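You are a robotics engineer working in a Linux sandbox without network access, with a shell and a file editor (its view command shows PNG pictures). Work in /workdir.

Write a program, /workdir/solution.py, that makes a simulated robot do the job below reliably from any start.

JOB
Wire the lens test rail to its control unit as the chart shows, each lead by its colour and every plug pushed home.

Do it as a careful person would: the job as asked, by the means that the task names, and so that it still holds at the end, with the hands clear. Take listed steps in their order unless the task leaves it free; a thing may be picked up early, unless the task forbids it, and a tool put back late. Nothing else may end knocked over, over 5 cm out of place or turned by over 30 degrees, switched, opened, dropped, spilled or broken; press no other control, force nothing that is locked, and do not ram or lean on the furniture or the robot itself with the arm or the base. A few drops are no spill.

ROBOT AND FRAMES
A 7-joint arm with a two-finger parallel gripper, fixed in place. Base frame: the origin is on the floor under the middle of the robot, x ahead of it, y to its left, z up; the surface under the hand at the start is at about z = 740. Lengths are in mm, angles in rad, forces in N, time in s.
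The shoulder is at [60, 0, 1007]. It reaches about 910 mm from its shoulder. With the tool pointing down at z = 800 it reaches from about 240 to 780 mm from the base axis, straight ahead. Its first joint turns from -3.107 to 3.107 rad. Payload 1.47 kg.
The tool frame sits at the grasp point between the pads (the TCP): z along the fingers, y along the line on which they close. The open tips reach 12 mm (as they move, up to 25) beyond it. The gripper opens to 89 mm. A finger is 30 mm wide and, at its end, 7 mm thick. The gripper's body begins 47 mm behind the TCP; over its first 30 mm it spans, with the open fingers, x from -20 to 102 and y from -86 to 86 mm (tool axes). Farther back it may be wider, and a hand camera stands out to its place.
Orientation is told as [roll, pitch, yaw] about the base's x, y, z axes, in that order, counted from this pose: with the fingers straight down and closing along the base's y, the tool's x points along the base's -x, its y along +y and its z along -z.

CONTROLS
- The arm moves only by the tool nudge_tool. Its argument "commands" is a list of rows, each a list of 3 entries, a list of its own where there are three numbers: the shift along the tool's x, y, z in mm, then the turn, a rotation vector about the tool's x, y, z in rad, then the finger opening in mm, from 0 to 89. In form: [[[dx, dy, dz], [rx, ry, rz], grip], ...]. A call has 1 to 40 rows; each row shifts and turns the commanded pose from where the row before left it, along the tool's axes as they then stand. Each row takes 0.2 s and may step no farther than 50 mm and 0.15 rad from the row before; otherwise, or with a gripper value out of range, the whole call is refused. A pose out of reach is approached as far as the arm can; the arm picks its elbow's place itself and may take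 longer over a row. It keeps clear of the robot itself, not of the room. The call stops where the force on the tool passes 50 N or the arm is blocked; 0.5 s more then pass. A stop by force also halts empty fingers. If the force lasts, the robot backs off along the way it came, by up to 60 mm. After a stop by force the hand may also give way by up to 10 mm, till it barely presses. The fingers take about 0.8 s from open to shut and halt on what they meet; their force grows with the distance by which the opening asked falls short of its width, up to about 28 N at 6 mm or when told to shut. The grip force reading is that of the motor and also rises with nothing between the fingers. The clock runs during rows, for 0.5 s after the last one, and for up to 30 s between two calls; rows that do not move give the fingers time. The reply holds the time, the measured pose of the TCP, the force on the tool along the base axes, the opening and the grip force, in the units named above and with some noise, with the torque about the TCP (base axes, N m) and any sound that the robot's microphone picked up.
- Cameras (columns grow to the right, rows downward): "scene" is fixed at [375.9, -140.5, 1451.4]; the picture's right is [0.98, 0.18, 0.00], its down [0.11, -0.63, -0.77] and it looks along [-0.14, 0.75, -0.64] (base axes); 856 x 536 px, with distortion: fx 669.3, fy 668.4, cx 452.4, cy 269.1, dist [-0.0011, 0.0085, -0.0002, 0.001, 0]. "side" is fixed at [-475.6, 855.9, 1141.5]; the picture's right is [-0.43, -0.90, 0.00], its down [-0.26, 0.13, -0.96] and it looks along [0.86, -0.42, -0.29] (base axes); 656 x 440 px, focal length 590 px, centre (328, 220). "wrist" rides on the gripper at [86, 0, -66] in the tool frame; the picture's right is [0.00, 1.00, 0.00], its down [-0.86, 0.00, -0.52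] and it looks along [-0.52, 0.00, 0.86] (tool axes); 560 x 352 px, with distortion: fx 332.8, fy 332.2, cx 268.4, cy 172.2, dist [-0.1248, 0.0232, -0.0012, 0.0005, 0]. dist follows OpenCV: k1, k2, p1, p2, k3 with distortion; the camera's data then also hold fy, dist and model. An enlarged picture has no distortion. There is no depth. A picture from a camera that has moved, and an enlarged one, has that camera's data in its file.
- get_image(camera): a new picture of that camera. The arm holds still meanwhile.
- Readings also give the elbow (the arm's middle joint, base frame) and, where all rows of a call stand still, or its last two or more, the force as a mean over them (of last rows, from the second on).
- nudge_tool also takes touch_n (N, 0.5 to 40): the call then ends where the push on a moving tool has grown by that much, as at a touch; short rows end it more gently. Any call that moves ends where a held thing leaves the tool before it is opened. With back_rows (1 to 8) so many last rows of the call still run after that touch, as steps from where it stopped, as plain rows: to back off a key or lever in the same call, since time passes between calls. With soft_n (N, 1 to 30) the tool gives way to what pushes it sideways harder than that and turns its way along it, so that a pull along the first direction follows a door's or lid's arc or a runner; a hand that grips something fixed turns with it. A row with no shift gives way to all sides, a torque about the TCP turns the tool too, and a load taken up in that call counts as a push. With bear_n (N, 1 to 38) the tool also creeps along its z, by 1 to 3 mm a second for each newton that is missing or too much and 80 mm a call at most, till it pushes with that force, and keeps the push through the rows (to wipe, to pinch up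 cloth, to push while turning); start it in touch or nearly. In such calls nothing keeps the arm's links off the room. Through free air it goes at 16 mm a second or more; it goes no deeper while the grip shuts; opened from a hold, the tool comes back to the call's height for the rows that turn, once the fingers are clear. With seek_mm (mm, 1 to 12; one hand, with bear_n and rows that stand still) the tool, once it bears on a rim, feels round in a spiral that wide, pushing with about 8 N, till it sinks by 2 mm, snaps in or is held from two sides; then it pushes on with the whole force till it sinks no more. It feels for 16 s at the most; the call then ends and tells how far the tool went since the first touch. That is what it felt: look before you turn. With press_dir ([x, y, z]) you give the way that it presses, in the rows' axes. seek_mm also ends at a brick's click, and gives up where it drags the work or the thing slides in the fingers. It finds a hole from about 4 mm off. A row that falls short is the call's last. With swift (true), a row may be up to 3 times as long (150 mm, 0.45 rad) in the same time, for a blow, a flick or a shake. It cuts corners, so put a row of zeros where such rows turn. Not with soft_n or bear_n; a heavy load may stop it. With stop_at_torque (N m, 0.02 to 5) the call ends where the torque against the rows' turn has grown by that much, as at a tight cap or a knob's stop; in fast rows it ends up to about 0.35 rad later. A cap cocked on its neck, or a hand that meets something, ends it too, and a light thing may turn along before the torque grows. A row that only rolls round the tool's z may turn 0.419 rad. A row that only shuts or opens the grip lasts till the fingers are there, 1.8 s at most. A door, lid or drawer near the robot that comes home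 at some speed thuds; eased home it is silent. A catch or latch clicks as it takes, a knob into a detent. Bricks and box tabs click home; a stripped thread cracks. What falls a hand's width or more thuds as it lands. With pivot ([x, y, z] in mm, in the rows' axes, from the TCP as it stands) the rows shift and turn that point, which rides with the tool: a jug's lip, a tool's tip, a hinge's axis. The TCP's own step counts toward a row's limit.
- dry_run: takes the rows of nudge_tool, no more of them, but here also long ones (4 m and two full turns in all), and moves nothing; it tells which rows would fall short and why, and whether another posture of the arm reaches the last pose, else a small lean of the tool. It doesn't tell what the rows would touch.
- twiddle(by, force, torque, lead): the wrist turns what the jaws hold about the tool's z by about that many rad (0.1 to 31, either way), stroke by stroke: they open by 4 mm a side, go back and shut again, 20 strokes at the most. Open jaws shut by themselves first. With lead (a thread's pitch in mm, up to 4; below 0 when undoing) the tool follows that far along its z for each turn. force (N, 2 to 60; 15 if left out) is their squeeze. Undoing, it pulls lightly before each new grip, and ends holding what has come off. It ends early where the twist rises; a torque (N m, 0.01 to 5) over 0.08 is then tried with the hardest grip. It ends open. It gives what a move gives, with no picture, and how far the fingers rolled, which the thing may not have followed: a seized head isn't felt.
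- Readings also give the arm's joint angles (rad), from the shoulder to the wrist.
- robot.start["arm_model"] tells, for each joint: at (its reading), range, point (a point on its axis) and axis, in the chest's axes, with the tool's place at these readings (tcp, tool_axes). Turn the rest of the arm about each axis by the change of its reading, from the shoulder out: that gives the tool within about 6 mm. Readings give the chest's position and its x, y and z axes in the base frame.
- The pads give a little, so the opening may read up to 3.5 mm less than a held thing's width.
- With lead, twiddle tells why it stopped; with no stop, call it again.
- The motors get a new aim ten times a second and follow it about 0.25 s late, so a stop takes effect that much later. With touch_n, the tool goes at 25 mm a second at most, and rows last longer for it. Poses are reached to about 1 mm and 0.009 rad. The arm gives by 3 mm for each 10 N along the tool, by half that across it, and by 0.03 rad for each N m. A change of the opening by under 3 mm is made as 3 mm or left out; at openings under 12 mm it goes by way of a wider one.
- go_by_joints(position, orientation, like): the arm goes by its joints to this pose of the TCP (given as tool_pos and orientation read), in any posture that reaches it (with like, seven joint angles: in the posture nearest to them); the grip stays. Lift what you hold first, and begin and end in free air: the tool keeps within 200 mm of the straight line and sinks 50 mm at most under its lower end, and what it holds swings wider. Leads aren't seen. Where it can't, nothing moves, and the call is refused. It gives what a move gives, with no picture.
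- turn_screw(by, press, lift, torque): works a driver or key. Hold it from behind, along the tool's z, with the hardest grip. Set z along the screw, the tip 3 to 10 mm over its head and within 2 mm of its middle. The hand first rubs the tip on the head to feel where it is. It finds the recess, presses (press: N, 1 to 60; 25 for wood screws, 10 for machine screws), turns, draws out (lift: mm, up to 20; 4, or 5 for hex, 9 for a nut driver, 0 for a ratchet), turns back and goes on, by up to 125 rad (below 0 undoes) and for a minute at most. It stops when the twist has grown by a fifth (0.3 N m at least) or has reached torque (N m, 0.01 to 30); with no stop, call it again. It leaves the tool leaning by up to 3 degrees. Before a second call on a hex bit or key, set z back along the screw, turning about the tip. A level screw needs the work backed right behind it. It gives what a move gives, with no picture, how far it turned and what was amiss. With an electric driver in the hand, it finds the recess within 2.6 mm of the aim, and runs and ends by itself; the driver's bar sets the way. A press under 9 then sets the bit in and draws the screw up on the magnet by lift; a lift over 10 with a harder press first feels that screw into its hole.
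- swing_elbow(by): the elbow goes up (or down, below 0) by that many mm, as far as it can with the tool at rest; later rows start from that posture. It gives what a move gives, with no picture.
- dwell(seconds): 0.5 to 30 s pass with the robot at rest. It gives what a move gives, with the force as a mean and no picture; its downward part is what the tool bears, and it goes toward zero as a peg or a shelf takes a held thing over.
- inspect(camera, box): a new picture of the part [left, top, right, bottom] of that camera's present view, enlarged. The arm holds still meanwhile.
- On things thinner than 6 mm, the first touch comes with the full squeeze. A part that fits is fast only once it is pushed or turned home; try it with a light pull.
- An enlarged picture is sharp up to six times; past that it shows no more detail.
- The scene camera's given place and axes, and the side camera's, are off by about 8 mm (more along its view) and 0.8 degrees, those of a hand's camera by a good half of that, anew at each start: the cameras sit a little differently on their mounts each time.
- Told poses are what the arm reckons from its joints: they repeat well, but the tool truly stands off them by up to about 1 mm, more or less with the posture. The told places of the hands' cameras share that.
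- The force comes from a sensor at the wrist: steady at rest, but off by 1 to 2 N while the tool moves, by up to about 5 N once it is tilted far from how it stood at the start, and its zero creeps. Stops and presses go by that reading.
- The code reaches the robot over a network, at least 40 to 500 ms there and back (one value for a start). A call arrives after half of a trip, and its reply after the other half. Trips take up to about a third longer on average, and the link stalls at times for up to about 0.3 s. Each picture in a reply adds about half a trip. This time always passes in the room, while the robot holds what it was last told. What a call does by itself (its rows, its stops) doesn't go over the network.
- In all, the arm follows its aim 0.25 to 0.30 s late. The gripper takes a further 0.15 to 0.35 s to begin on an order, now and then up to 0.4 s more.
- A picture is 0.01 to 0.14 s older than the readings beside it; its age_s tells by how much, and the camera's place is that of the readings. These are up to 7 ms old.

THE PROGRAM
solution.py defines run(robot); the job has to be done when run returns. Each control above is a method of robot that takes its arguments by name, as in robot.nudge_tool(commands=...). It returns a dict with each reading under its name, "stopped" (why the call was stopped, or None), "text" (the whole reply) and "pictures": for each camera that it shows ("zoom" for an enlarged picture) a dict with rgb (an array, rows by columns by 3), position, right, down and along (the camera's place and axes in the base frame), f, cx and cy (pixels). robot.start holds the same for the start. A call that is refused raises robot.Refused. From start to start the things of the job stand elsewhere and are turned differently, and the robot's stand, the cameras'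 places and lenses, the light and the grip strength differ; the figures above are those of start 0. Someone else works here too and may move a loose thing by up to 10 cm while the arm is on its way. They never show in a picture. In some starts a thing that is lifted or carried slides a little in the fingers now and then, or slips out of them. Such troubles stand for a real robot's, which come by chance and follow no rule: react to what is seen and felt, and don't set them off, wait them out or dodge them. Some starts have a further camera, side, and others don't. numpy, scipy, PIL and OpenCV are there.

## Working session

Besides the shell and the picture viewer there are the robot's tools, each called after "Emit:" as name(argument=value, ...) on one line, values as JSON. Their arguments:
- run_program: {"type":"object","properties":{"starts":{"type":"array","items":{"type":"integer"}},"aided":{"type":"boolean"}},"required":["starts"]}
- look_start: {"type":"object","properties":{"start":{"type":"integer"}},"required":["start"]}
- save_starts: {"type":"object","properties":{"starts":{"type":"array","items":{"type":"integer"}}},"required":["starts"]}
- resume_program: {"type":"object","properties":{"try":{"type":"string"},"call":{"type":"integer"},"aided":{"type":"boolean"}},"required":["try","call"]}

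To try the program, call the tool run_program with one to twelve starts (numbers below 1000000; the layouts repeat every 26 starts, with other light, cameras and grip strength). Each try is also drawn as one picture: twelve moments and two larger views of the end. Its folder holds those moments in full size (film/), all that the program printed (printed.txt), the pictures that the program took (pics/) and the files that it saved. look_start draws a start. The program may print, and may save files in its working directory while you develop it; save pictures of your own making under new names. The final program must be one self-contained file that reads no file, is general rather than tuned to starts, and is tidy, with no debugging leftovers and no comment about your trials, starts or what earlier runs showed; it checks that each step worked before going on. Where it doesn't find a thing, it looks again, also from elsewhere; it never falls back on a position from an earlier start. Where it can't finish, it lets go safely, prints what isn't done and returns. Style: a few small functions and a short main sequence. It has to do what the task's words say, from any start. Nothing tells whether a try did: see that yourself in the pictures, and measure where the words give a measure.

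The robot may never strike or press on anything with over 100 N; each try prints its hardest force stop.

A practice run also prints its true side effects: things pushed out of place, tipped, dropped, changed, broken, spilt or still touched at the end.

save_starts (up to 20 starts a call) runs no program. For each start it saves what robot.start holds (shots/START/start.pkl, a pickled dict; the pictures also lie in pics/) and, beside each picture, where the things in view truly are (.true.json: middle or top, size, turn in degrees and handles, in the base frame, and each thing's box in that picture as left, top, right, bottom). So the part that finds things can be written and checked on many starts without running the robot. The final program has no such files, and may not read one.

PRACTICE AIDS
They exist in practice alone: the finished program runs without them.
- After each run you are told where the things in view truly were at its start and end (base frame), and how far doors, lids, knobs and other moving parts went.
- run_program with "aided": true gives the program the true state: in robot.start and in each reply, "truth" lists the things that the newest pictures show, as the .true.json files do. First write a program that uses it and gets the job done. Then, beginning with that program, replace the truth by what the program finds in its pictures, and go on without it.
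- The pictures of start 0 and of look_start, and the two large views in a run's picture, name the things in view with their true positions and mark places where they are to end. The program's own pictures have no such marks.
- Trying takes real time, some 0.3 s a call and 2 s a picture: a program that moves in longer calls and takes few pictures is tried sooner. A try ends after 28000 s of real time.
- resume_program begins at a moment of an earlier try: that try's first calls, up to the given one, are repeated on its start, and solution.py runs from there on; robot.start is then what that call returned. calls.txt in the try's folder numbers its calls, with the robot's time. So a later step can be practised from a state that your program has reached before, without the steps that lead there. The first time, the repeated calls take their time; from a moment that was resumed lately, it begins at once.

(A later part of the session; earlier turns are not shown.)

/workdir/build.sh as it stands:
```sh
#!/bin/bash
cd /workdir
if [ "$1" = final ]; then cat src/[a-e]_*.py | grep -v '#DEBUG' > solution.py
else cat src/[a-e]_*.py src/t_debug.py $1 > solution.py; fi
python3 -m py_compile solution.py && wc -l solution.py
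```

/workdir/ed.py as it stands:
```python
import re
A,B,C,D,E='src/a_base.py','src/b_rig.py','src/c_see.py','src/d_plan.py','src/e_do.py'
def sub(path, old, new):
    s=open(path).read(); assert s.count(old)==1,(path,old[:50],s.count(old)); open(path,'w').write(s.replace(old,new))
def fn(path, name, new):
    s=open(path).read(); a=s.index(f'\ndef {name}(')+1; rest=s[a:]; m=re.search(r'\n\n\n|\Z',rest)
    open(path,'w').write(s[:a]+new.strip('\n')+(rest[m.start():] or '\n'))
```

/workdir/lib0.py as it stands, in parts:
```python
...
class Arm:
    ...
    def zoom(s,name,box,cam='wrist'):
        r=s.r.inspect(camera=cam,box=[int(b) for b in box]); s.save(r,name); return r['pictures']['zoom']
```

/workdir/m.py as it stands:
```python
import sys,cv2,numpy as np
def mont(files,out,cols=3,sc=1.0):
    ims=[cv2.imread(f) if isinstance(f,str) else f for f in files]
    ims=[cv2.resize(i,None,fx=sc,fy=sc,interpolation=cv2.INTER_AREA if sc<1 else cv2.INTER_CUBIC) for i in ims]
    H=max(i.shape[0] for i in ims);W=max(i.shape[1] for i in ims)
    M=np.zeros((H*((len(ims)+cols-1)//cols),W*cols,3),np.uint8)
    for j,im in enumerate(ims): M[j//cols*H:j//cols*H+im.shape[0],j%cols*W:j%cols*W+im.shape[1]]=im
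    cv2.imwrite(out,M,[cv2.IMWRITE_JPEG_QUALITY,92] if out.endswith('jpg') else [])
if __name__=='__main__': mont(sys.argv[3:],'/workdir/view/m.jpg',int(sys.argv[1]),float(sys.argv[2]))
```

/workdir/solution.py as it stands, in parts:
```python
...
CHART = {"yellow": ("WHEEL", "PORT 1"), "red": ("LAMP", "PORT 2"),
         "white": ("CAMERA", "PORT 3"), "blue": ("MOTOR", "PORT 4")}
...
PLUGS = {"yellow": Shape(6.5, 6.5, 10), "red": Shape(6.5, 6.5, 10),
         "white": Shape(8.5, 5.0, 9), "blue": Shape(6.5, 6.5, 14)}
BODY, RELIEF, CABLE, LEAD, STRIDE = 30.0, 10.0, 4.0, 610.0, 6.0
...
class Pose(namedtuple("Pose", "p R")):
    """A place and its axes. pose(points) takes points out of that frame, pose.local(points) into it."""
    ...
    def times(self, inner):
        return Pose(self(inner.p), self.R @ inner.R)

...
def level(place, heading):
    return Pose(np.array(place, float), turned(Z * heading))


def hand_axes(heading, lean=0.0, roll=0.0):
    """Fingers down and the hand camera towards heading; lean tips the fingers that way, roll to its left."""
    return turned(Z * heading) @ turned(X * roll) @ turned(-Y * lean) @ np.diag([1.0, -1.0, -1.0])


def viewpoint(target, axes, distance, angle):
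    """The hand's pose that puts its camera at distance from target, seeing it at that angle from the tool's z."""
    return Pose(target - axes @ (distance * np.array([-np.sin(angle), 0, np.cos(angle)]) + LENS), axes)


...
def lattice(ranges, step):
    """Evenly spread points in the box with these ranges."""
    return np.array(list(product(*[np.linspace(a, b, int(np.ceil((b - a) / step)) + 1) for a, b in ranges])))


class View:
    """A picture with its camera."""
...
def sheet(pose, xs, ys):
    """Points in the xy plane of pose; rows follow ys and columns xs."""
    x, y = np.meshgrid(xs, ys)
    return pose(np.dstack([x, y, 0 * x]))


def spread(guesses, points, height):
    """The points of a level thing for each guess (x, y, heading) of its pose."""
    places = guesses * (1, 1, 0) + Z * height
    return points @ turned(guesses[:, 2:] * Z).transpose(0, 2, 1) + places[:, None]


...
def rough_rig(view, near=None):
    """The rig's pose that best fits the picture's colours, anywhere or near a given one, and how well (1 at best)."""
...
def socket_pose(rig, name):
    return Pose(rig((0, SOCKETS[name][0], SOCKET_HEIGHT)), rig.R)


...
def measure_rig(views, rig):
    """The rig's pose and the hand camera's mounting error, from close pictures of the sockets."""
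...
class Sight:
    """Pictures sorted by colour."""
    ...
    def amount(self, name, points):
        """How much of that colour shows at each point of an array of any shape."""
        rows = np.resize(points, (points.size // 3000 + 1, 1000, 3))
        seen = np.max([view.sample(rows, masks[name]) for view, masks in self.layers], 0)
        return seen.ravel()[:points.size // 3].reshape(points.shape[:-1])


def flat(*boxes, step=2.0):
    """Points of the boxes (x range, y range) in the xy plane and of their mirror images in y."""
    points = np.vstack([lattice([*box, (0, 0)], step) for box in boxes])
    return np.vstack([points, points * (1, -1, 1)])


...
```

View /workdir/view/m.jpg

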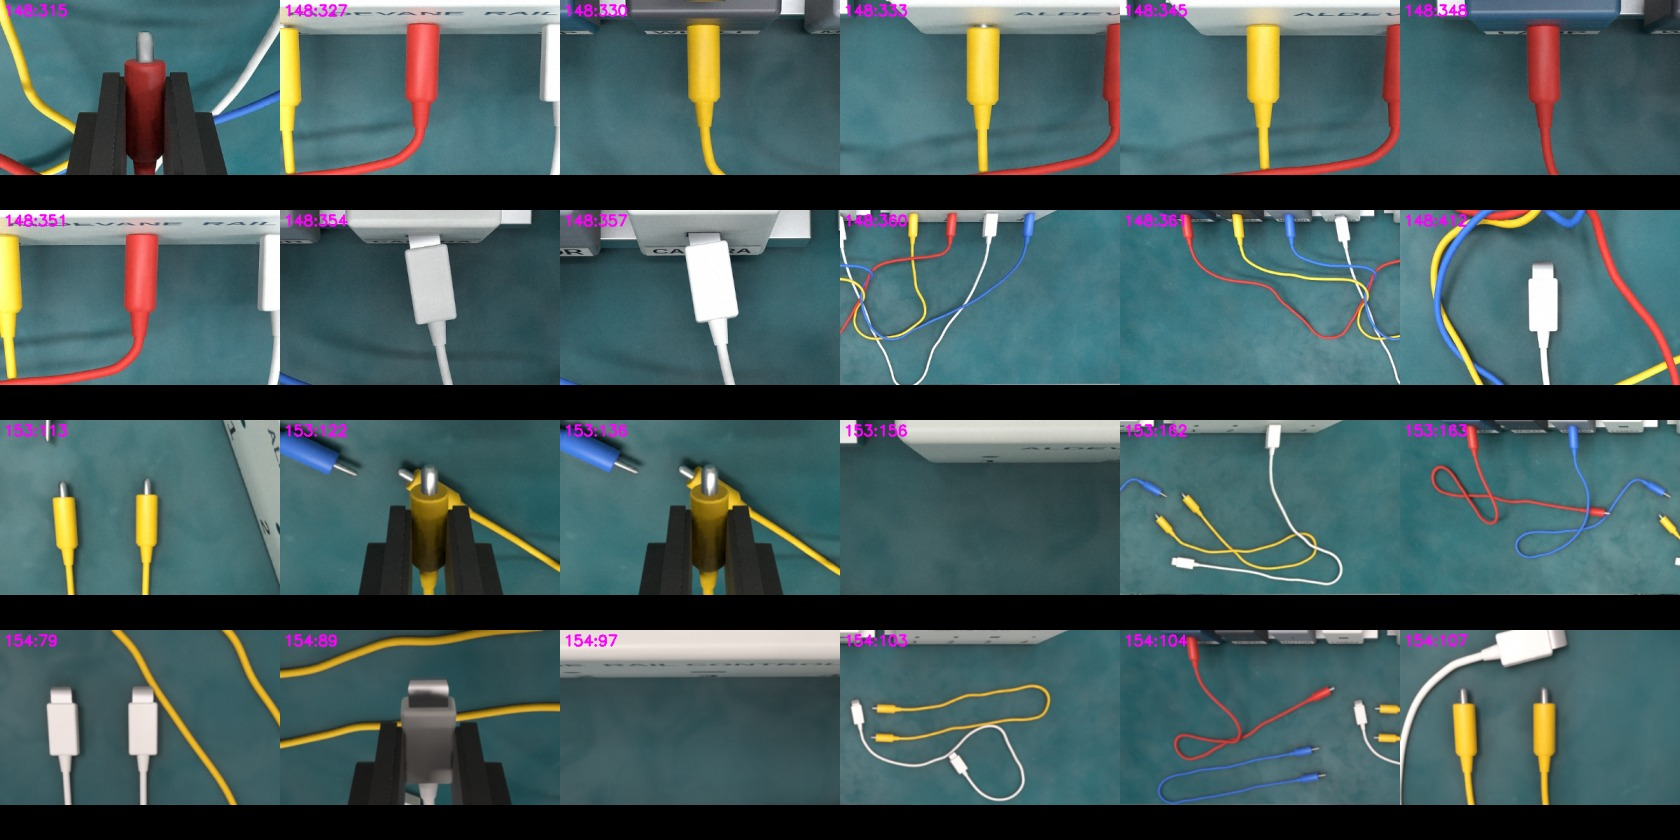

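Emit:
run_program(starts=[26000,52001,78002,104004,130005,260007,390008,520009,650010,780011,910013,988014])

```text
start 26000: the program ran to its end; ended at 566 s after 337 calls; force stops 0; side effects: none; picture: runs/039_start26000/film.png
truly, at the start (base frame, mm): yellow lead middle [460.0, 331.0, 742.0]; yellow plug middle [348.0, 441.0, 746.0], turned 37.0 degrees; yellow plug middle [386.0, 470.0, 746.0], turned 37.0 degrees; red lead middle [131.0, 649.0, 743.0]; red plug middle [255.0, 551.0, 746.0], turned -125.0 degrees; red plug middle [277.0, 593.0, 746.0], turned -116.0 degrees; white lead middle [346.0, 304.0, 742.0]; white plug middle [216.0, 393.0, 745.0], turned 47.0 degrees; white plug middle [249.0, 428.0, 745.0], turned 47.0 degrees; blue lead middle [74.0, 612.0, 743.0]; blue plug middle [160.0, 476.0, 746.0], turned -138.0 degrees; blue plug middle [196.0, 510.0, 746.0], turned -138.0 degrees
truly, at the end (base frame, mm): yellow lead middle [199.0, 503.0, 758.0]; yellow plug middle [181.0, 709.0, 788.0], turned -45.0 degrees; yellow plug middle [365.0, 526.0, 788.0], turned -45.0 degrees; red lead middle [210.0, 573.0, 766.0]; red plug middle [129.0, 761.0, 788.0], turned -44.0 degrees; red plug middle [404.0, 487.0, 788.0], turned -46.0 degrees; white lead middle [266.0, 425.0, 759.0]; white plug middle [286.0, 604.0, 789.0], turned -45.0 degrees; white plug middle [444.0, 447.0, 788.0], turned -45.0 degrees; blue lead middle [265.0, 474.0, 760.0]; blue plug middle [485.0, 409.0, 788.0], turned -46.0 degrees; blue plug middle [235.0, 658.0, 788.0], turned -45.0 degrees
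All four leads are wired and every plug is home.

start 52001: the program ran to its end; ended at 598 s after 302 calls; force stops 0; side effects: none; picture: runs/039_start52001/film.png
truly, at the start (base frame, mm): yellow lead middle [423.0, 257.0, 742.0]; yellow plug middle [305.0, 361.0, 746.0], turned 40.0 degrees; yellow plug middle [342.0, 392.0, 746.0], turned 40.0 degrees; red lead middle [142.0, 706.0, 743.0]; red plug middle [199.0, 565.0, 746.0], turned -156.0 degrees; red plug middle [243.0, 585.0, 746.0], turned -156.0 degrees; white lead middle [289.0, 255.0, 740.0]; white plug middle [207.0, 389.0, 745.0], turned 23.0 degrees; white plug middle [251.0, 408.0, 745.0], turned 23.0 degrees; blue lead middle [184.0, 568.0, 742.0]; blue plug middle [281.0, 441.0, 746.0], turned -134.0 degrees; blue plug middle [314.0, 476.0, 746.0], turned -134.0 degrees
truly, at the end (base frame, mm): yellow lead middle [245.0, 469.0, 758.0]; yellow plug middle [217.0, 674.0, 788.0], turned -45.0 degrees; yellow plug middle [400.0, 491.0, 788.0], turned -44.0 degrees; red lead middle [232.0, 536.0, 767.0]; red plug middle [439.0, 451.0, 788.0], turned -45.0 degrees; red plug middle [164.0, 726.0, 788.0], turned -45.0 degrees; white lead middle [299.0, 398.0, 759.0]; white plug middle [321.0, 568.0, 788.0], turned -44.0 degrees; white plug middle [479.0, 411.0, 788.0], turned -45.0 degrees; blue lead middle [309.0, 418.0, 759.0]; blue plug middle [520.0, 374.0, 788.0], turned -45.0 degrees; blue plug middle [271.0, 623.0, 788.0], turned -45.0 degrees
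Trying again: the yellow lead does not lie free where it was seen
All four leads are wired and every plug is home.

start 78002: the program ran to its end; ended at 542 s after 290 calls; force stops 0; side effects: none; picture: runs/039_start78002/film.png
truly, at the start (base frame, mm): yellow lead middle [501.0, 298.0, 742.0]; yellow plug middle [361.0, 371.0, 746.0], turned 54.0 degrees; yellow plug middle [389.0, 410.0, 746.0], turned 54.0 degrees; red lead middle [36.0, 617.0, 742.0]; red plug middle [168.0, 530.0, 746.0], turned -114.0 degrees; red plug middle [188.0, 574.0, 746.0], turned -114.0 degrees; white lead middle [367.0, 206.0, 742.0]; white plug middle [248.0, 310.0, 745.0], turned 40.0 degrees; white plug middle [285.0, 341.0, 745.0], turned 40.0 degrees; blue lead middle [-33.0, 548.0, 742.0]; blue plug middle [73.0, 428.0, 746.0], turned -130.0 degrees; blue plug middle [104.0, 465.0, 746.0], turned -130.0 degrees
truly, at the end (base frame, mm): yellow lead middle [220.0, 480.0, 763.0]; yellow plug middle [146.0, 674.0, 788.0], turned -45.0 degrees; yellow plug middle [329.0, 491.0, 788.0], turned -45.0 degrees; red lead middle [154.0, 513.0, 759.0]; red plug middle [369.0, 451.0, 788.0], turned -45.0 degrees; red plug middle [94.0, 726.0, 787.0], turned -44.0 degrees; white lead middle [235.0, 382.0, 760.0]; white plug middle [251.0, 569.0, 788.0], turned -45.0 degrees; white plug middle [408.0, 411.0, 788.0], turned -45.0 degrees; blue lead middle [236.0, 412.0, 760.0]; blue plug middle [450.0, 373.0, 788.0], turned -45.0 degrees; blue plug middle [200.0, 623.0, 788.0], turned -45.0 degrees
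All four leads are wired and every plug is home.

start 104004: the program ran to its end; ended at 546 s after 295 calls; force stops 0; side effects: none; picture: runs/039_start104004/film.png
truly, at the start (base frame, mm): yellow lead middle [442.0, 369.0, 742.0]; yellow plug middle [325.0, 476.0, 746.0], turned 39.0 degrees; yellow plug middle [363.0, 506.0, 746.0], turned 39.0 degrees; red lead middle [128.0, 667.0, 743.0]; red plug middle [209.0, 529.0, 746.0], turned -144.0 degrees; red plug middle [245.0, 567.0, 746.0], turned -146.0 degrees; white lead middle [407.0, 288.0, 742.0]; white plug middle [260.0, 345.0, 745.0], turned 60.0 degrees; white plug middle [284.0, 387.0, 745.0], turned 60.0 degrees; blue lead middle [167.0, 606.0, 744.0]; blue plug middle [211.0, 442.0, 746.0], turned -157.0 degrees; blue plug middle [247.0, 481.0, 746.0], turned -163.0 degrees
truly, at the end (base frame, mm): yellow lead middle [252.0, 484.0, 763.0]; yellow plug middle [400.0, 491.0, 788.0], turned -45.0 degrees; yellow plug middle [216.0, 673.0, 788.0], turned -45.0 degrees; red lead middle [226.0, 509.0, 764.0]; red plug middle [439.0, 451.0, 788.0], turned -45.0 degrees; red plug middle [164.0, 726.0, 788.0], turned -44.0 degrees; white lead middle [295.0, 392.0, 757.0]; white plug middle [321.0, 569.0, 788.0], turned -45.0 degrees; white plug middle [479.0, 411.0, 787.0], turned -45.0 degrees; blue lead middle [306.0, 421.0, 762.0]; blue plug middle [519.0, 373.0, 788.0], turned -46.0 degrees; blue plug middle [270.0, 623.0, 788.0], turned -45.0 degrees
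All four leads are wired and every plug is home.

start 130005: the program ran to its end; ended at 780 s after 450 calls; force stops 0; side effects: none; picture: runs/039_start130005/film.png
truly, at the start (base frame, mm): yellow lead middle [510.0, 53.0, 744.0]; yellow plug middle [506.0, 209.0, 746.0], turned -8.0 degrees; yellow plug middle [554.0, 205.0, 746.0], turned -5.0 degrees; red lead middle [491.0, 563.0, 743.0]; red plug middle [486.0, 413.0, 746.0], turned 172.0 degrees; red plug middle [529.0, 407.0, 746.0], turned -173.0 degrees; white lead middle [465.0, 116.0, 743.0]; white plug middle [371.0, 242.0, 745.0], turned 30.0 degrees; white plug middle [411.0, 265.0, 745.0], turned 23.0 degrees; blue lead middle [444.0, 535.0, 743.0]; blue plug middle [378.0, 388.0, 746.0], turned 161.0 degrees; blue plug middle [423.0, 378.0, 746.0], turned 169.0 degrees
truly, at the end (base frame, mm): yellow lead middle [473.0, 280.0, 763.0]; yellow plug middle [580.0, 473.0, 788.0], turned -90.0 degrees; yellow plug middle [580.0, 214.0, 788.0], turned -90.0 degrees; red lead middle [482.0, 352.0, 763.0]; red plug middle [580.0, 158.0, 788.0], turned -90.0 degrees; red plug middle [580.0, 547.0, 788.0], turned -89.0 degrees; white lead middle [531.0, 173.0, 754.0]; white plug middle [579.0, 102.0, 787.0], turned -90.0 degrees; white plug middle [579.0, 325.0, 788.0], turned -90.0 degrees; blue lead middle [471.0, 236.0, 763.0]; blue plug middle [582.0, 46.0, 788.0], turned -91.0 degrees; blue plug middle [582.0, 399.0, 788.0], turned -90.0 degrees
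Trying again: the white plug is not in PORT 3
Trying again: the fingers came down on something
Trying again: the blue plug is not in PORT 4
All four leads are wired and every plug is home.

start 260007: the program ran to its end; ended at 738 s after 331 calls; force stops 0; side effects: none; picture: runs/039_start260007/film.png
truly, at the start (base frame, mm): yellow lead middle [446.0, 245.0, 743.0]; yellow plug middle [394.0, 392.0, 746.0], turned 9.0 degrees; yellow plug middle [442.0, 404.0, 746.0], turned 12.0 degrees; red lead middle [244.0, 571.0, 742.0]; red plug middle [338.0, 454.0, 746.0], turned -146.0 degrees; red plug middle [378.0, 481.0, 746.0], turned -146.0 degrees; white lead middle [399.0, 280.0, 744.0]; white plug middle [258.0, 349.0, 745.0], turned 58.0 degrees; white plug middle [283.0, 388.0, 745.0], turned 51.0 degrees; blue lead middle [52.0, 469.0, 723.0]; blue plug middle [200.0, 418.0, 746.0], turned -96.0 degrees; blue plug middle [205.0, 466.0, 746.0], turned -95.0 degrees
truly, at the end (base frame, mm): yellow lead middle [232.0, 501.0, 775.0]; yellow plug middle [216.0, 673.0, 787.0], turned -46.0 degrees; yellow plug middle [400.0, 491.0, 788.0], turned -46.0 degrees; red lead middle [246.0, 537.0, 773.0]; red plug middle [439.0, 451.0, 789.0], turned -42.0 degrees; red plug middle [164.0, 726.0, 788.0], turned -44.0 degrees; white lead middle [298.0, 392.0, 757.0]; white plug middle [321.0, 569.0, 788.0], turned -45.0 degrees; white plug middle [479.0, 411.0, 788.0], turned -45.0 degrees; blue lead middle [301.0, 421.0, 766.0]; blue plug middle [520.0, 374.0, 788.0], turned -45.0 degrees; blue plug middle [270.0, 623.0, 788.0], turned -45.0 degrees
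All four leads are wired and every plug is home.

start 390008: the program ran to its end; ended at 682 s after 400 calls; force stops 0; side effects: none; picture: runs/039_start390008/film.png
truly, at the start (base frame, mm): yellow lead middle [535.0, 185.0, 743.0]; yellow plug middle [446.0, 312.0, 746.0], turned 31.0 degrees; yellow plug middle [485.0, 334.0, 746.0], turned 20.0 degrees; red lead middle [216.0, 631.0, 742.0]; red plug middle [290.0, 492.0, 746.0], turned -143.0 degrees; red plug middle [328.0, 521.0, 746.0], turned -143.0 degrees; white lead middle [495.0, 138.0, 742.0]; white plug middle [372.0, 239.0, 745.0], turned 41.0 degrees; white plug middle [411.0, 269.0, 745.0], turned 33.0 degrees; blue lead middle [52.0, 465.0, 720.0]; blue plug middle [198.0, 412.0, 746.0], turned -96.0 degrees; blue plug middle [204.0, 460.0, 746.0], turned -96.0 degrees
truly, at the end (base frame, mm): yellow lead middle [287.0, 429.0, 759.0]; yellow plug middle [252.0, 638.0, 788.0], turned -43.0 degrees; yellow plug middle [435.0, 455.0, 788.0], turned -45.0 degrees; red lead middle [266.0, 504.0, 766.0]; red plug middle [475.0, 416.0, 788.0], turned 135.0 degrees; red plug middle [200.0, 691.0, 787.0], turned -45.0 degrees; white lead middle [419.0, 361.0, 776.0]; white plug middle [514.0, 376.0, 789.0], turned -45.0 degrees; white plug middle [357.0, 532.0, 788.0], turned -41.0 degrees; blue lead middle [337.0, 386.0, 759.0]; blue plug middle [555.0, 338.0, 788.0], turned -45.0 degrees; blue plug middle [306.0, 588.0, 788.0], turned -44.0 degrees
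Trying again: the white plug is not in PORT 3
Trying again: the blue plug is not in PORT 4
All four leads are wired and every plug is home.

start 520009: the program ran to its end; ended at 544 s after 292 calls; force stops 0; side effects: none; picture: runs/039_start520009/film.png
truly, at the start (base frame, mm): yellow lead middle [428.0, 4.0, 742.0]; yellow plug middle [467.0, 157.0, 746.0], turned -23.0 degrees; yellow plug middle [511.0, 138.0, 746.0], turned -23.0 degrees; red lead middle [440.0, 454.0, 742.0]; red plug middle [424.0, 297.0, 746.0], turned -177.0 degrees; red plug middle [472.0, 300.0, 746.0], turned -177.0 degrees; white lead middle [276.0, -9.0, 735.0]; white plug middle [337.0, 135.0, 745.0], turned -32.0 degrees; white plug middle [378.0, 109.0, 745.0], turned -32.0 degrees; blue lead middle [319.0, 365.0, 742.0]; blue plug middle [316.0, 205.0, 746.0], turned -172.0 degrees; blue plug middle [364.0, 212.0, 746.0], turned -172.0 degrees
truly, at the end (base frame, mm): yellow lead middle [398.0, 215.0, 761.0]; yellow plug middle [530.0, 373.0, 788.0], turned -90.0 degrees; yellow plug middle [530.0, 114.0, 788.0], turned -90.0 degrees; red lead middle [419.0, 252.0, 763.0]; red plug middle [530.0, 58.0, 788.0], turned -91.0 degrees; red plug middle [530.0, 447.0, 788.0], turned -90.0 degrees; white lead middle [387.0, 119.0, 758.0]; white plug middle [530.0, 225.0, 788.0], turned -90.0 degrees; white plug middle [529.0, 2.0, 788.0], turned -90.0 degrees; blue lead middle [408.0, 140.0, 765.0]; blue plug middle [532.0, -54.0, 788.0], turned -90.0 degrees; blue plug middle [532.0, 299.0, 788.0], turned -90.0 degrees
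All four leads are wired and every plug is home.

start 650010: the program ran to its end; ended at 742 s after 371 calls; force stops 0; side effects: none; picture: runs/039_start650010/film.png
truly, at the start (base frame, mm): yellow lead middle [493.0, 279.0, 742.0]; yellow plug middle [351.0, 346.0, 746.0], turned 56.0 degrees; yellow plug middle [377.0, 386.0, 746.0], turned 56.0 degrees; red lead middle [155.0, 575.0, 743.0]; red plug middle [243.0, 461.0, 746.0], turned -154.0 degrees; red plug middle [287.0, 482.0, 746.0], turned -154.0 degrees; white lead middle [313.0, 210.0, 742.0]; white plug middle [197.0, 318.0, 745.0], turned 38.0 degrees; white plug middle [235.0, 348.0, 745.0], turned 38.0 degrees; blue lead middle [32.0, 670.0, 742.0]; blue plug middle [109.0, 530.0, 746.0], turned -143.0 degrees; blue plug middle [147.0, 559.0, 746.0], turned -143.0 degrees
truly, at the end (base frame, mm): yellow lead middle [162.0, 486.0, 771.0]; yellow plug middle [329.0, 491.0, 788.0], turned -45.0 degrees; yellow plug middle [146.0, 674.0, 788.0], turned -45.0 degrees; red lead middle [165.0, 533.0, 769.0]; red plug middle [368.0, 451.0, 788.0], turned -46.0 degrees; red plug middle [94.0, 726.0, 788.0], turned -44.0 degrees; white lead middle [232.0, 384.0, 760.0]; white plug middle [251.0, 569.0, 788.0], turned -44.0 degrees; white plug middle [408.0, 411.0, 788.0], turned -45.0 degrees; blue lead middle [224.0, 474.0, 778.0]; blue plug middle [449.0, 373.0, 788.0], turned -46.0 degrees; blue plug middle [200.0, 623.0, 788.0], turned -45.0 degrees
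Trying again: the yellow plug does not lie free where it was expected
All four leads are wired and every plug is home.

start 780011: the program ran to its end; ended at 747 s after 351 calls; force stops 0; side effects: none; picture: runs/039_start780011/film.png
truly, at the start (base frame, mm): yellow lead middle [456.0, 356.0, 742.0]; yellow plug middle [346.0, 435.0, 746.0], turned 75.0 degrees; yellow plug middle [358.0, 482.0, 746.0], turned 75.0 degrees; red lead middle [153.0, 630.0, 743.0]; red plug middle [281.0, 536.0, 746.0], turned -121.0 degrees; red plug middle [300.0, 579.0, 746.0], turned -117.0 degrees; white lead middle [386.0, 265.0, 742.0]; white plug middle [258.0, 357.0, 745.0], turned 45.0 degrees; white plug middle [292.0, 391.0, 745.0], turned 45.0 degrees; blue lead middle [100.0, 602.0, 743.0]; blue plug middle [193.0, 467.0, 746.0], turned -139.0 degrees; blue plug middle [220.0, 505.0, 746.0], turned -127.0 degrees
truly, at the end (base frame, mm): yellow lead middle [240.0, 500.0, 764.0]; yellow plug middle [181.0, 709.0, 788.0], turned -44.0 degrees; yellow plug middle [364.0, 526.0, 789.0], turned 133.0 degrees; red lead middle [195.0, 554.0, 767.0]; red plug middle [404.0, 486.0, 788.0], turned -45.0 degrees; red plug middle [129.0, 761.0, 788.0], turned -44.0 degrees; white lead middle [269.0, 418.0, 760.0]; white plug middle [286.0, 604.0, 788.0], turned -45.0 degrees; white plug middle [444.0, 446.0, 788.0], turned -45.0 degrees; blue lead middle [264.0, 504.0, 765.0]; blue plug middle [485.0, 409.0, 788.0], turned -46.0 degrees; blue plug middle [235.0, 658.0, 788.0], turned -45.0 degrees
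Trying again: the yellow plug does not lie free where it was expected
All four leads are wired and every plug is home.

start 910013: the program ran to its end; ended at 495 s after 272 calls; force stops 0; side effects: none; picture: runs/039_start910013/film.png
truly, at the start (base frame, mm): yellow lead middle [409.0, 342.0, 742.0]; yellow plug middle [278.0, 436.0, 746.0], turned 23.0 degrees; yellow plug middle [323.0, 454.0, 746.0], turned 23.0 degrees; red lead middle [112.0, 501.0, 742.0]; red plug middle [212.0, 375.0, 746.0], turned -131.0 degrees; red plug middle [239.0, 418.0, 746.0], turned -144.0 degrees; white lead middle [425.0, 157.0, 742.0]; white plug middle [329.0, 282.0, 745.0], turned 29.0 degrees; white plug middle [371.0, 305.0, 745.0], turned 29.0 degrees; blue lead middle [87.0, 588.0, 743.0]; blue plug middle [180.0, 458.0, 746.0], turned -139.0 degrees; blue plug middle [213.0, 490.0, 746.0], turned -135.0 degrees
truly, at the end (base frame, mm): yellow lead middle [233.0, 469.0, 761.0]; yellow plug middle [217.0, 674.0, 788.0], turned -45.0 degrees; yellow plug middle [400.0, 491.0, 788.0], turned -45.0 degrees; red lead middle [229.0, 518.0, 760.0]; red plug middle [439.0, 451.0, 788.0], turned 135.0 degrees; red plug middle [164.0, 726.0, 788.0], turned -45.0 degrees; white lead middle [306.0, 381.0, 761.0]; white plug middle [321.0, 569.0, 788.0], turned -44.0 degrees; white plug middle [479.0, 411.0, 788.0], turned -45.0 degrees; blue lead middle [295.0, 459.0, 766.0]; blue plug middle [519.0, 373.0, 788.0], turned -46.0 degrees; blue plug middle [270.0, 623.0, 788.0], turned -45.0 degrees
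All four leads are wired and every plug is home.

start 988014: the program ran to its end; ended at 643 s after 328 calls; force stops 0; side effects: none; picture: runs/039_start988014/film.png
truly, at the start (base frame, mm): yellow lead middle [472.0, 198.0, 742.0]; yellow plug middle [349.0, 297.0, 746.0], turned 42.0 degrees; yellow plug middle [385.0, 330.0, 746.0], turned 42.0 degrees; red lead middle [128.0, 535.0, 743.0]; red plug middle [220.0, 406.0, 746.0], turned -137.0 degrees; red plug middle [254.0, 440.0, 746.0], turned -136.0 degrees; white lead middle [362.0, 152.0, 742.0]; white plug middle [222.0, 223.0, 745.0], turned 54.0 degrees; white plug middle [250.0, 262.0, 745.0], turned 54.0 degrees; blue lead middle [61.0, 531.0, 743.0]; blue plug middle [98.0, 376.0, 746.0], turned -159.0 degrees; blue plug middle [142.0, 394.0, 746.0], turned -153.0 degrees
truly, at the end (base frame, mm): yellow lead middle [161.0, 418.0, 760.0]; yellow plug middle [329.0, 420.0, 788.0], turned -45.0 degrees; yellow plug middle [146.0, 603.0, 789.0], turned -44.0 degrees; red lead middle [166.0, 479.0, 769.0]; red plug middle [368.0, 380.0, 789.0], turned -46.0 degrees; red plug middle [94.0, 655.0, 788.0], turned -45.0 degrees; white lead middle [236.0, 311.0, 759.0]; white plug middle [251.0, 498.0, 788.0], turned -45.0 degrees; white plug middle [408.0, 341.0, 788.0], turned -45.0 degrees; blue lead middle [229.0, 352.0, 761.0]; blue plug middle [449.0, 303.0, 788.0], turned -46.0 degrees; blue plug middle [200.0, 552.0, 788.0], turned -45.0 degrees
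All four leads are wired and every plug is home.
```

```bash
cd /workdir; for s in 130005 390008; do echo == $s; awk '{printf "%s%s", ($4=="inspect"? " ["$1"]":""), ($4=="go_by_joints"?" g":"")}' runs/039_start$s/calls.txt | cut -c1-1000; echo; done; python3 - <<'EOF'
import glob,cv2
from m import mont
ims=[]
for s in (390008,260007,130005):
    files=sorted(glob.glob(f'runs/039_start{s}/pics/*zoom.png'))[-8:]
    for f in files:
        im=cv2.imread(f); h,w=im.shape[:2]; im=im[:int(h*0.8),w//4:3*w//4]; im=cv2.resize(im,(200,int(200*im.shape[0]/im.shape[1])))[:200]
        im=cv2.copyMakeBorder(im,0,200-im.shape[0],0,0,0)
        cv2.putText(im,f'{s}',(2,190),0,0.5,(255,0,255),1); ims.append(im)
mont(ims,'view/m.jpg',8,1.0)
EOF
```

```text
== 130005
 g [3] g [6] g [9] g [12] g [15] g [18] g [21] g [24] [25] g [28] g [45] [46] g [49] [58] g [70] g [73] [74] g [77] [86] g [94] g [97] g [100] [101] g [104] [113] g [125] g [128] [129] g [132] [141] g [155] g [158] [159] g [162] [172] g [187] g [190] [191] g [194] g [202] [203] g [206] g [223] [224] g [227] [236] g [249] g [252] [253] g [256] [266] g [280] g [283] [284] g [287] [296] g [308] g [311] [312] g [315] g [331] g [334] g [337] [338] g [341] [350] g [362] g [365] g [381] g [384] g [396] g [399] g [402] g [405] g [408] g [420] g [423] g [426] g [429] g [432] g [435] g [438] g [441] g [444] g [447] g [450]

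== 390008
 g [3] g [6] g [9] g [12] g [15] g [18] [20] g [23] [24] g [27] g [44] [45] g [48] [57] g [69] g [72] [73] g [76] [85] g [98] g [101] [102] g [105] [114] g [127] g [130] [131] g [134] g [150] [159] g [172] g [175] [176] g [179] [188] g [196] g [199] g [202] [203] g [206] [215] g [227] g [230] [231] g [234] [243] g [255] g [258] [259] g [262] [271] g [284] g [287] [288] g [291] [300] g [308] g [311] g [314] [315] g [318] [327] g [340] g [343] g [346] g [349] g [352] g [355] g [358] g [369] g [372] g [375] g [378] g [381] g [384] g [387] g [390] g [393] g [396] g [399]
```

View /workdir/view/m.jpg

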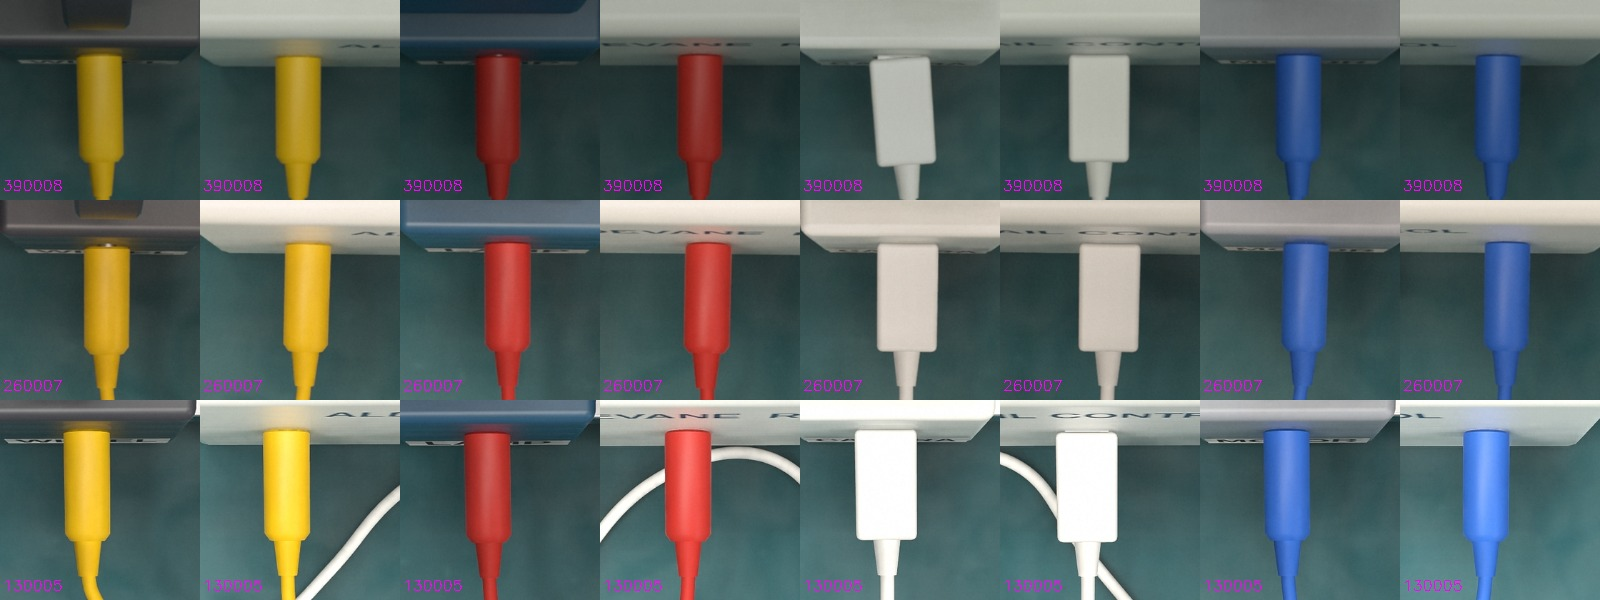

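```bash
cd /workdir && python3 - <<'EOF'
import glob,cv2,re
from m import mont
ims=[]
for s,calls in ((390008,(85,98,188,202,203,300,314,315,340,358,369,390)),(130005,(86,100,101,315,331,337)),(260007,())):
    files=sorted(glob.glob(f'runs/039_start{s}/pics/*zoom.png'))
    insp=[int(l.split()[0]) for l in open(f'runs/039_start{s}/calls.txt') if 'inspect' in l]
    for c in calls:
        im=cv2.imread(files[insp.index(c)]); h,w=im.shape[:2]; k=min(400/w,260/h)
        im=cv2.resize(im,None,fx=k,fy=k); im=cv2.copyMakeBorder(im,0,260-im.shape[0],0,400-im.shape[1],0)
        cv2.putText(im,f'{s}:{c}',(5,250),0,0.7,(255,0,255),2); ims.append(im)
mont(ims,'view/m.jpg',6,0.75)
EOF
ls runs/039_start390008/film; sed -n 355,370p runs/039_start390008/calls.txt
```

```text
00_0s.png
01_27s.png
02_53s.png
03_92s.png
04_125s.png
05_161s.png
06_202s.png
07_256s.png
08_321s.png
09_453s.png
10_563s.png
11_682s.png
355 610.8 s inspect
356 612.7 s go_by_joints
357 613.5 s nudge_tool
358 613.6 s inspect
359 615.1 s nudge_tool
360 617.8 s nudge_tool
361 619.2 s nudge_tool
362 621.8 s nudge_tool
363 638.7 s nudge_tool
364 641.3 s nudge_tool
365 643.4 s nudge_tool
366 645.2 s nudge_tool
367 646.5 s go_by_joints
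368 647.3 s nudge_tool
369 647.4 s inspect
370 649.4 s go_by_joints
```

View /workdir/view/m.jpg

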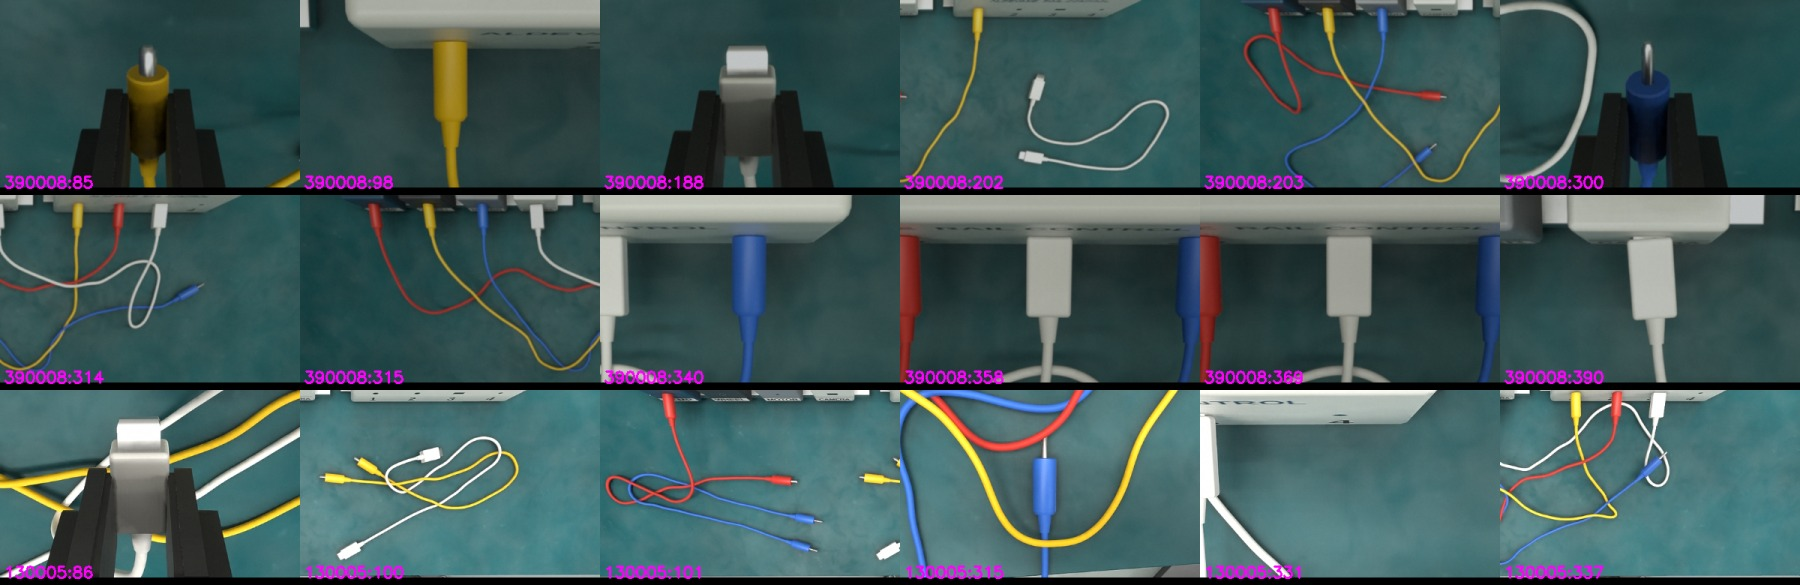

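View /workdir/runs/039_start390008/film.png

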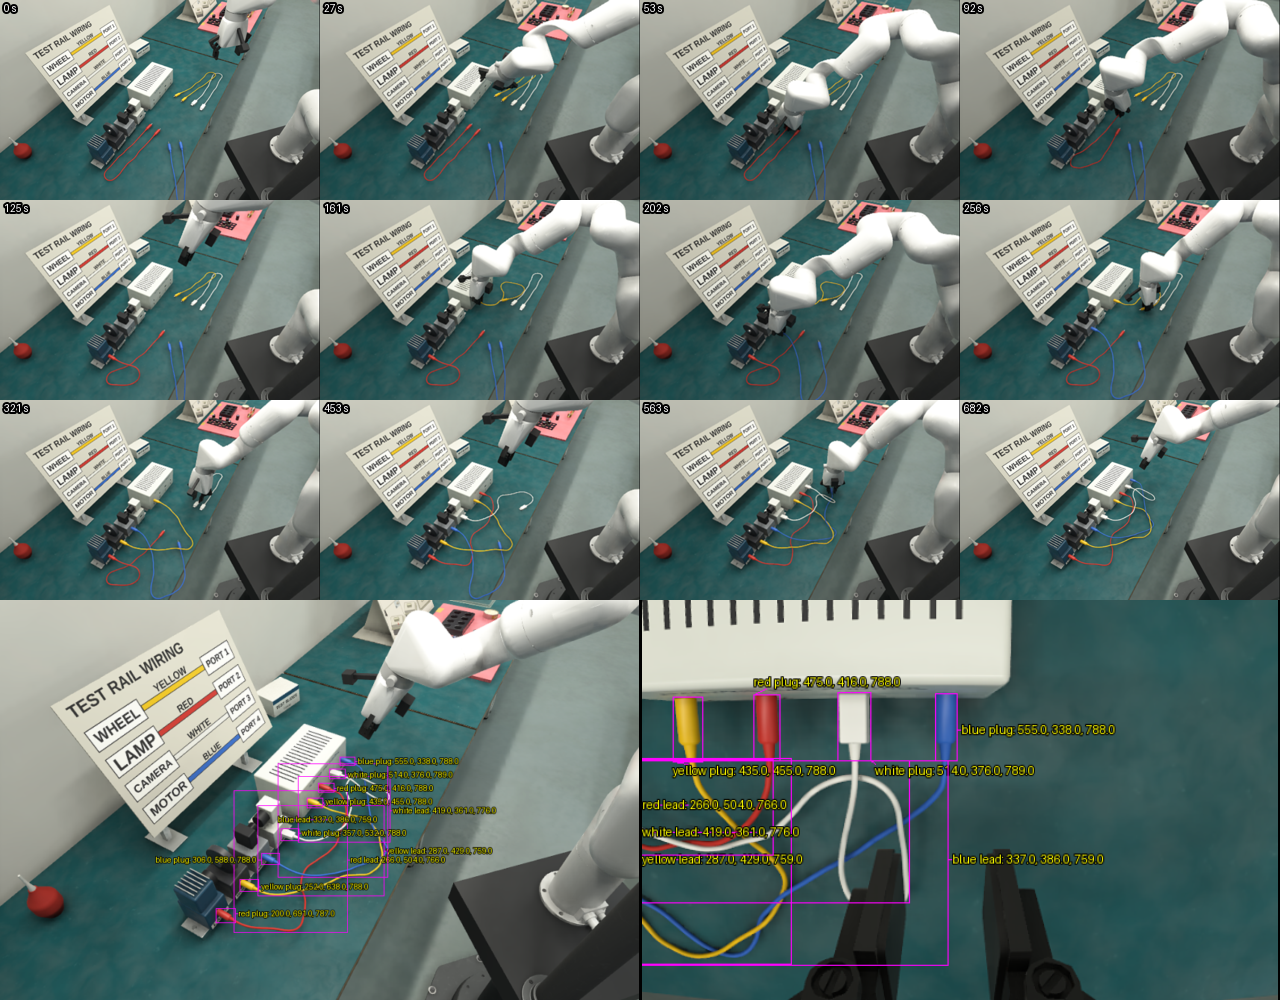

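```bash
cd /workdir && cat y2.py; cat runs/039_start390008/pics/$(ls runs/039_start390008/pics | grep zoom.json | tail -1); ls runs/037_start137 | grep -c pic
```

```text
import sys,pickle,glob,re,numpy as np
from solution import *
import solution as S
S.log=lambda *a:None
col={n:c for c in CHART for n in CHART[c]}
for run in sorted(glob.glob("runs/019*")+glob.glob("runs/02[1-9]*")):
    try: p,R,err=pickle.load(open(f"{run}/rig.pkl","rb"))
    except Exception: continue
    rig=Pose(p,R); out={}
    for l in open(f"{run}/log.txt"):
        m=re.match(r"\[(\d+) [\d.]+\] gap (PORT \d|\w+)",l)
        if m:
            n=m[2]; v=View(pickle.load(open(f"{run}/pic{int(m[1]):03d}.pkl","rb")),err)
            g=gap_in(Sight(v),socket_pose(rig,n),col[n]); out.setdefault(n,[]).append("N" if g is None else f"{g:.1f}")
    if out: print(run[5:],*[n[0]+n[-1]+":"+",".join(v) for n,v in sorted(out.items())])
{"position": [551.4, 333.2, 1017.7], "right": [0.7108, -0.7034, -0.0039], "down": [-0.69, -0.6984, 0.1902], "along": [-0.1365, -0.1325, -0.9818], "f": 1108.5, "cx": 279.7, "cy": 380.7, "age_s": 0.12}78
```

```bash
cd /workdir && python3 - <<'EOF'
from ed import *
fn(C,'gap_in','''
def skew_in(sight, socket, colour):
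    """The angle by which the plug in a socket points to one side."""
    wide, high, _ = PLUGS[colour]
    skews = lattice([(0, 0), (0, 0), (-20, 20)], 1) / 100
    flanks = [spread(skews, flat(((2 - BODY, -12), (y - 0.6, y + 0.6)), step=0.6), high / 2)
              for y in (wide - 0.7, wide + 0.7)]
    inside, outside = (sight.amount(colour, socket(points)).mean(1) for points in flanks)
    return skews[np.argmax(inside - outside - 0.5 * abs(skews[:, 2])), 2]


def gap_in(sight, socket, colour):
    """How far the worse corner of the plug's body lies behind its place at home, not counting cables under it."""
    (wide, high, _), skew = PLUGS[colour], skew_in(sight, socket, colour)
    along, across = np.arange(-BODY - 22, -10, 0.1), np.arange(-wide - 1.5, wide + 1.6, 0.25)
    seen = np.uint8(sight.amount(colour, sheet(socket.times(level(Z * high / 2, skew)), along, across)) > 0.5)
    solid = cv2.morphologyEx(seen, cv2.MORPH_CLOSE, np.ones((17, 1)), borderValue=0)
    body = cv2.morphologyEx(solid | seen, cv2.MORPH_OPEN, np.ones((int(8 * wide - 11), 61))).any(0)
    alone = body & ~seen[[0, -1]].any(0)
    return max(0.7 - BODY - along[alone][0], -1) + wide * abs(skew) if body.sum() > 100 and alone.any() else None
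''')
EOF
./build.sh && cat > z1.py <<'EOF'
import sys,glob,json,pickle,os,numpy as np,cv2
from multiprocessing import Pool
import solution as S, final_v6 as O
S.log=lambda *a:None
col={n:c for c in S.CHART for n in S.CHART[c]}
def load(f):
    d=json.load(open(f[:-3]+'json')); d['rgb']=cv2.imread(f)[...,::-1].copy(); return d
def one(run):
    ds=[load(f) for f in sorted(glob.glob(f'{run}/pics/*zoom.png'))]
    if not os.path.exists(f'{run}/rig2.pkl'):
        hint,fit=S.rough_rig(S.View(load(f'{run}/pics/000_scene.png')))
        rig,fit=S.rough_rig(S.View(ds[0]),hint)
        rig,err=S.measure_rig([S.View(d) for d in ds[1:7]],rig)
        pickle.dump((rig.p,rig.R,err),open(f'{run}/rig2.pkl','wb'))
    p,R,err=pickle.load(open(f'{run}/rig2.pkl','rb')); rig=S.Pose(p,R); out={}
    for d in ds[7:]:
        for n in S.SOCKETS:
            s=S.socket_pose(rig,n)
            for lean,a in ((0.35,0.3),(0.6,0.35)):
                if np.linalg.norm(S.viewpoint(s(-S.X*10),S.hand_axes(rig.heading,lean),230,a)(S.LENS)-d['position'])<14:
                    sg=S.Sight(S.View(d,err)); g=S.gap_in(sg,s,col[n]); o=O.gap_in(sg,s,col[n]); k=S.skew_in(sg,s,col[n])
                    out.setdefault(n,[]).append((o,g,k))
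    return run,out
if __name__=='__main__':
    runs=sorted(glob.glob('runs/03[6-9]_*'))
    res=Pool(4).map(one,runs); pickle.dump(res,open('gaps.pkl','wb'))
    f=lambda g:'N' if g is None else f'{g:.1f}'
    for run,out in res:
        for n,v in out.items():
            if any((o is None)!=(g is None) or (g is not None and (abs(g-o)>0.45 or g>0.9)) for o,g,k in v):
                print(run[5:],n,*[f'{f(o)}>{f(g)}({k:.2f})' for o,g,k in v])
    for n in S.SOCKETS:
        first=np.array([next(g for o,g,k in out[n] if g is not None) for _,out in res]); last=np.array([out[n][-1][1] for _,out in res],float)
        print(n,np.percentile(first,[0,10,50,90,100]).round(1),'creep',np.nanpercentile(last-first,[0,10,50,75,90,100]).round(1))
EOF
time python3 z1.py
```

```text
1246 solution.pymultiprocessing.pool.RemoteTraceback: 
"""
Traceback (most recent call last):
  File "/workdir/z1.py", line 13, in one
    rig,err=S.measure_rig([S.View(d) for d in ds[1:7]],rig)
            ~~~~~~~~~~~~~^^^^^^^^^^^^^^^^^^^^^^^^^^^^^^^^^^
  File "/workdir/solution.py", line 401, in measure_rig
    raise Trouble("too few sockets seen")
solution.Trouble: too few sockets seen
"""

The above exception was the direct cause of the following exception:

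Traceback (most recent call last):
  File "/workdir/z1.py", line 26, in <module>
    res=Pool(4).map(one,runs); pickle.dump(res,open('gaps.pkl','wb'))
solution.Trouble: too few sockets seen

real	1m32.090s
user	2m46.593s
sys	0m7.939s
```

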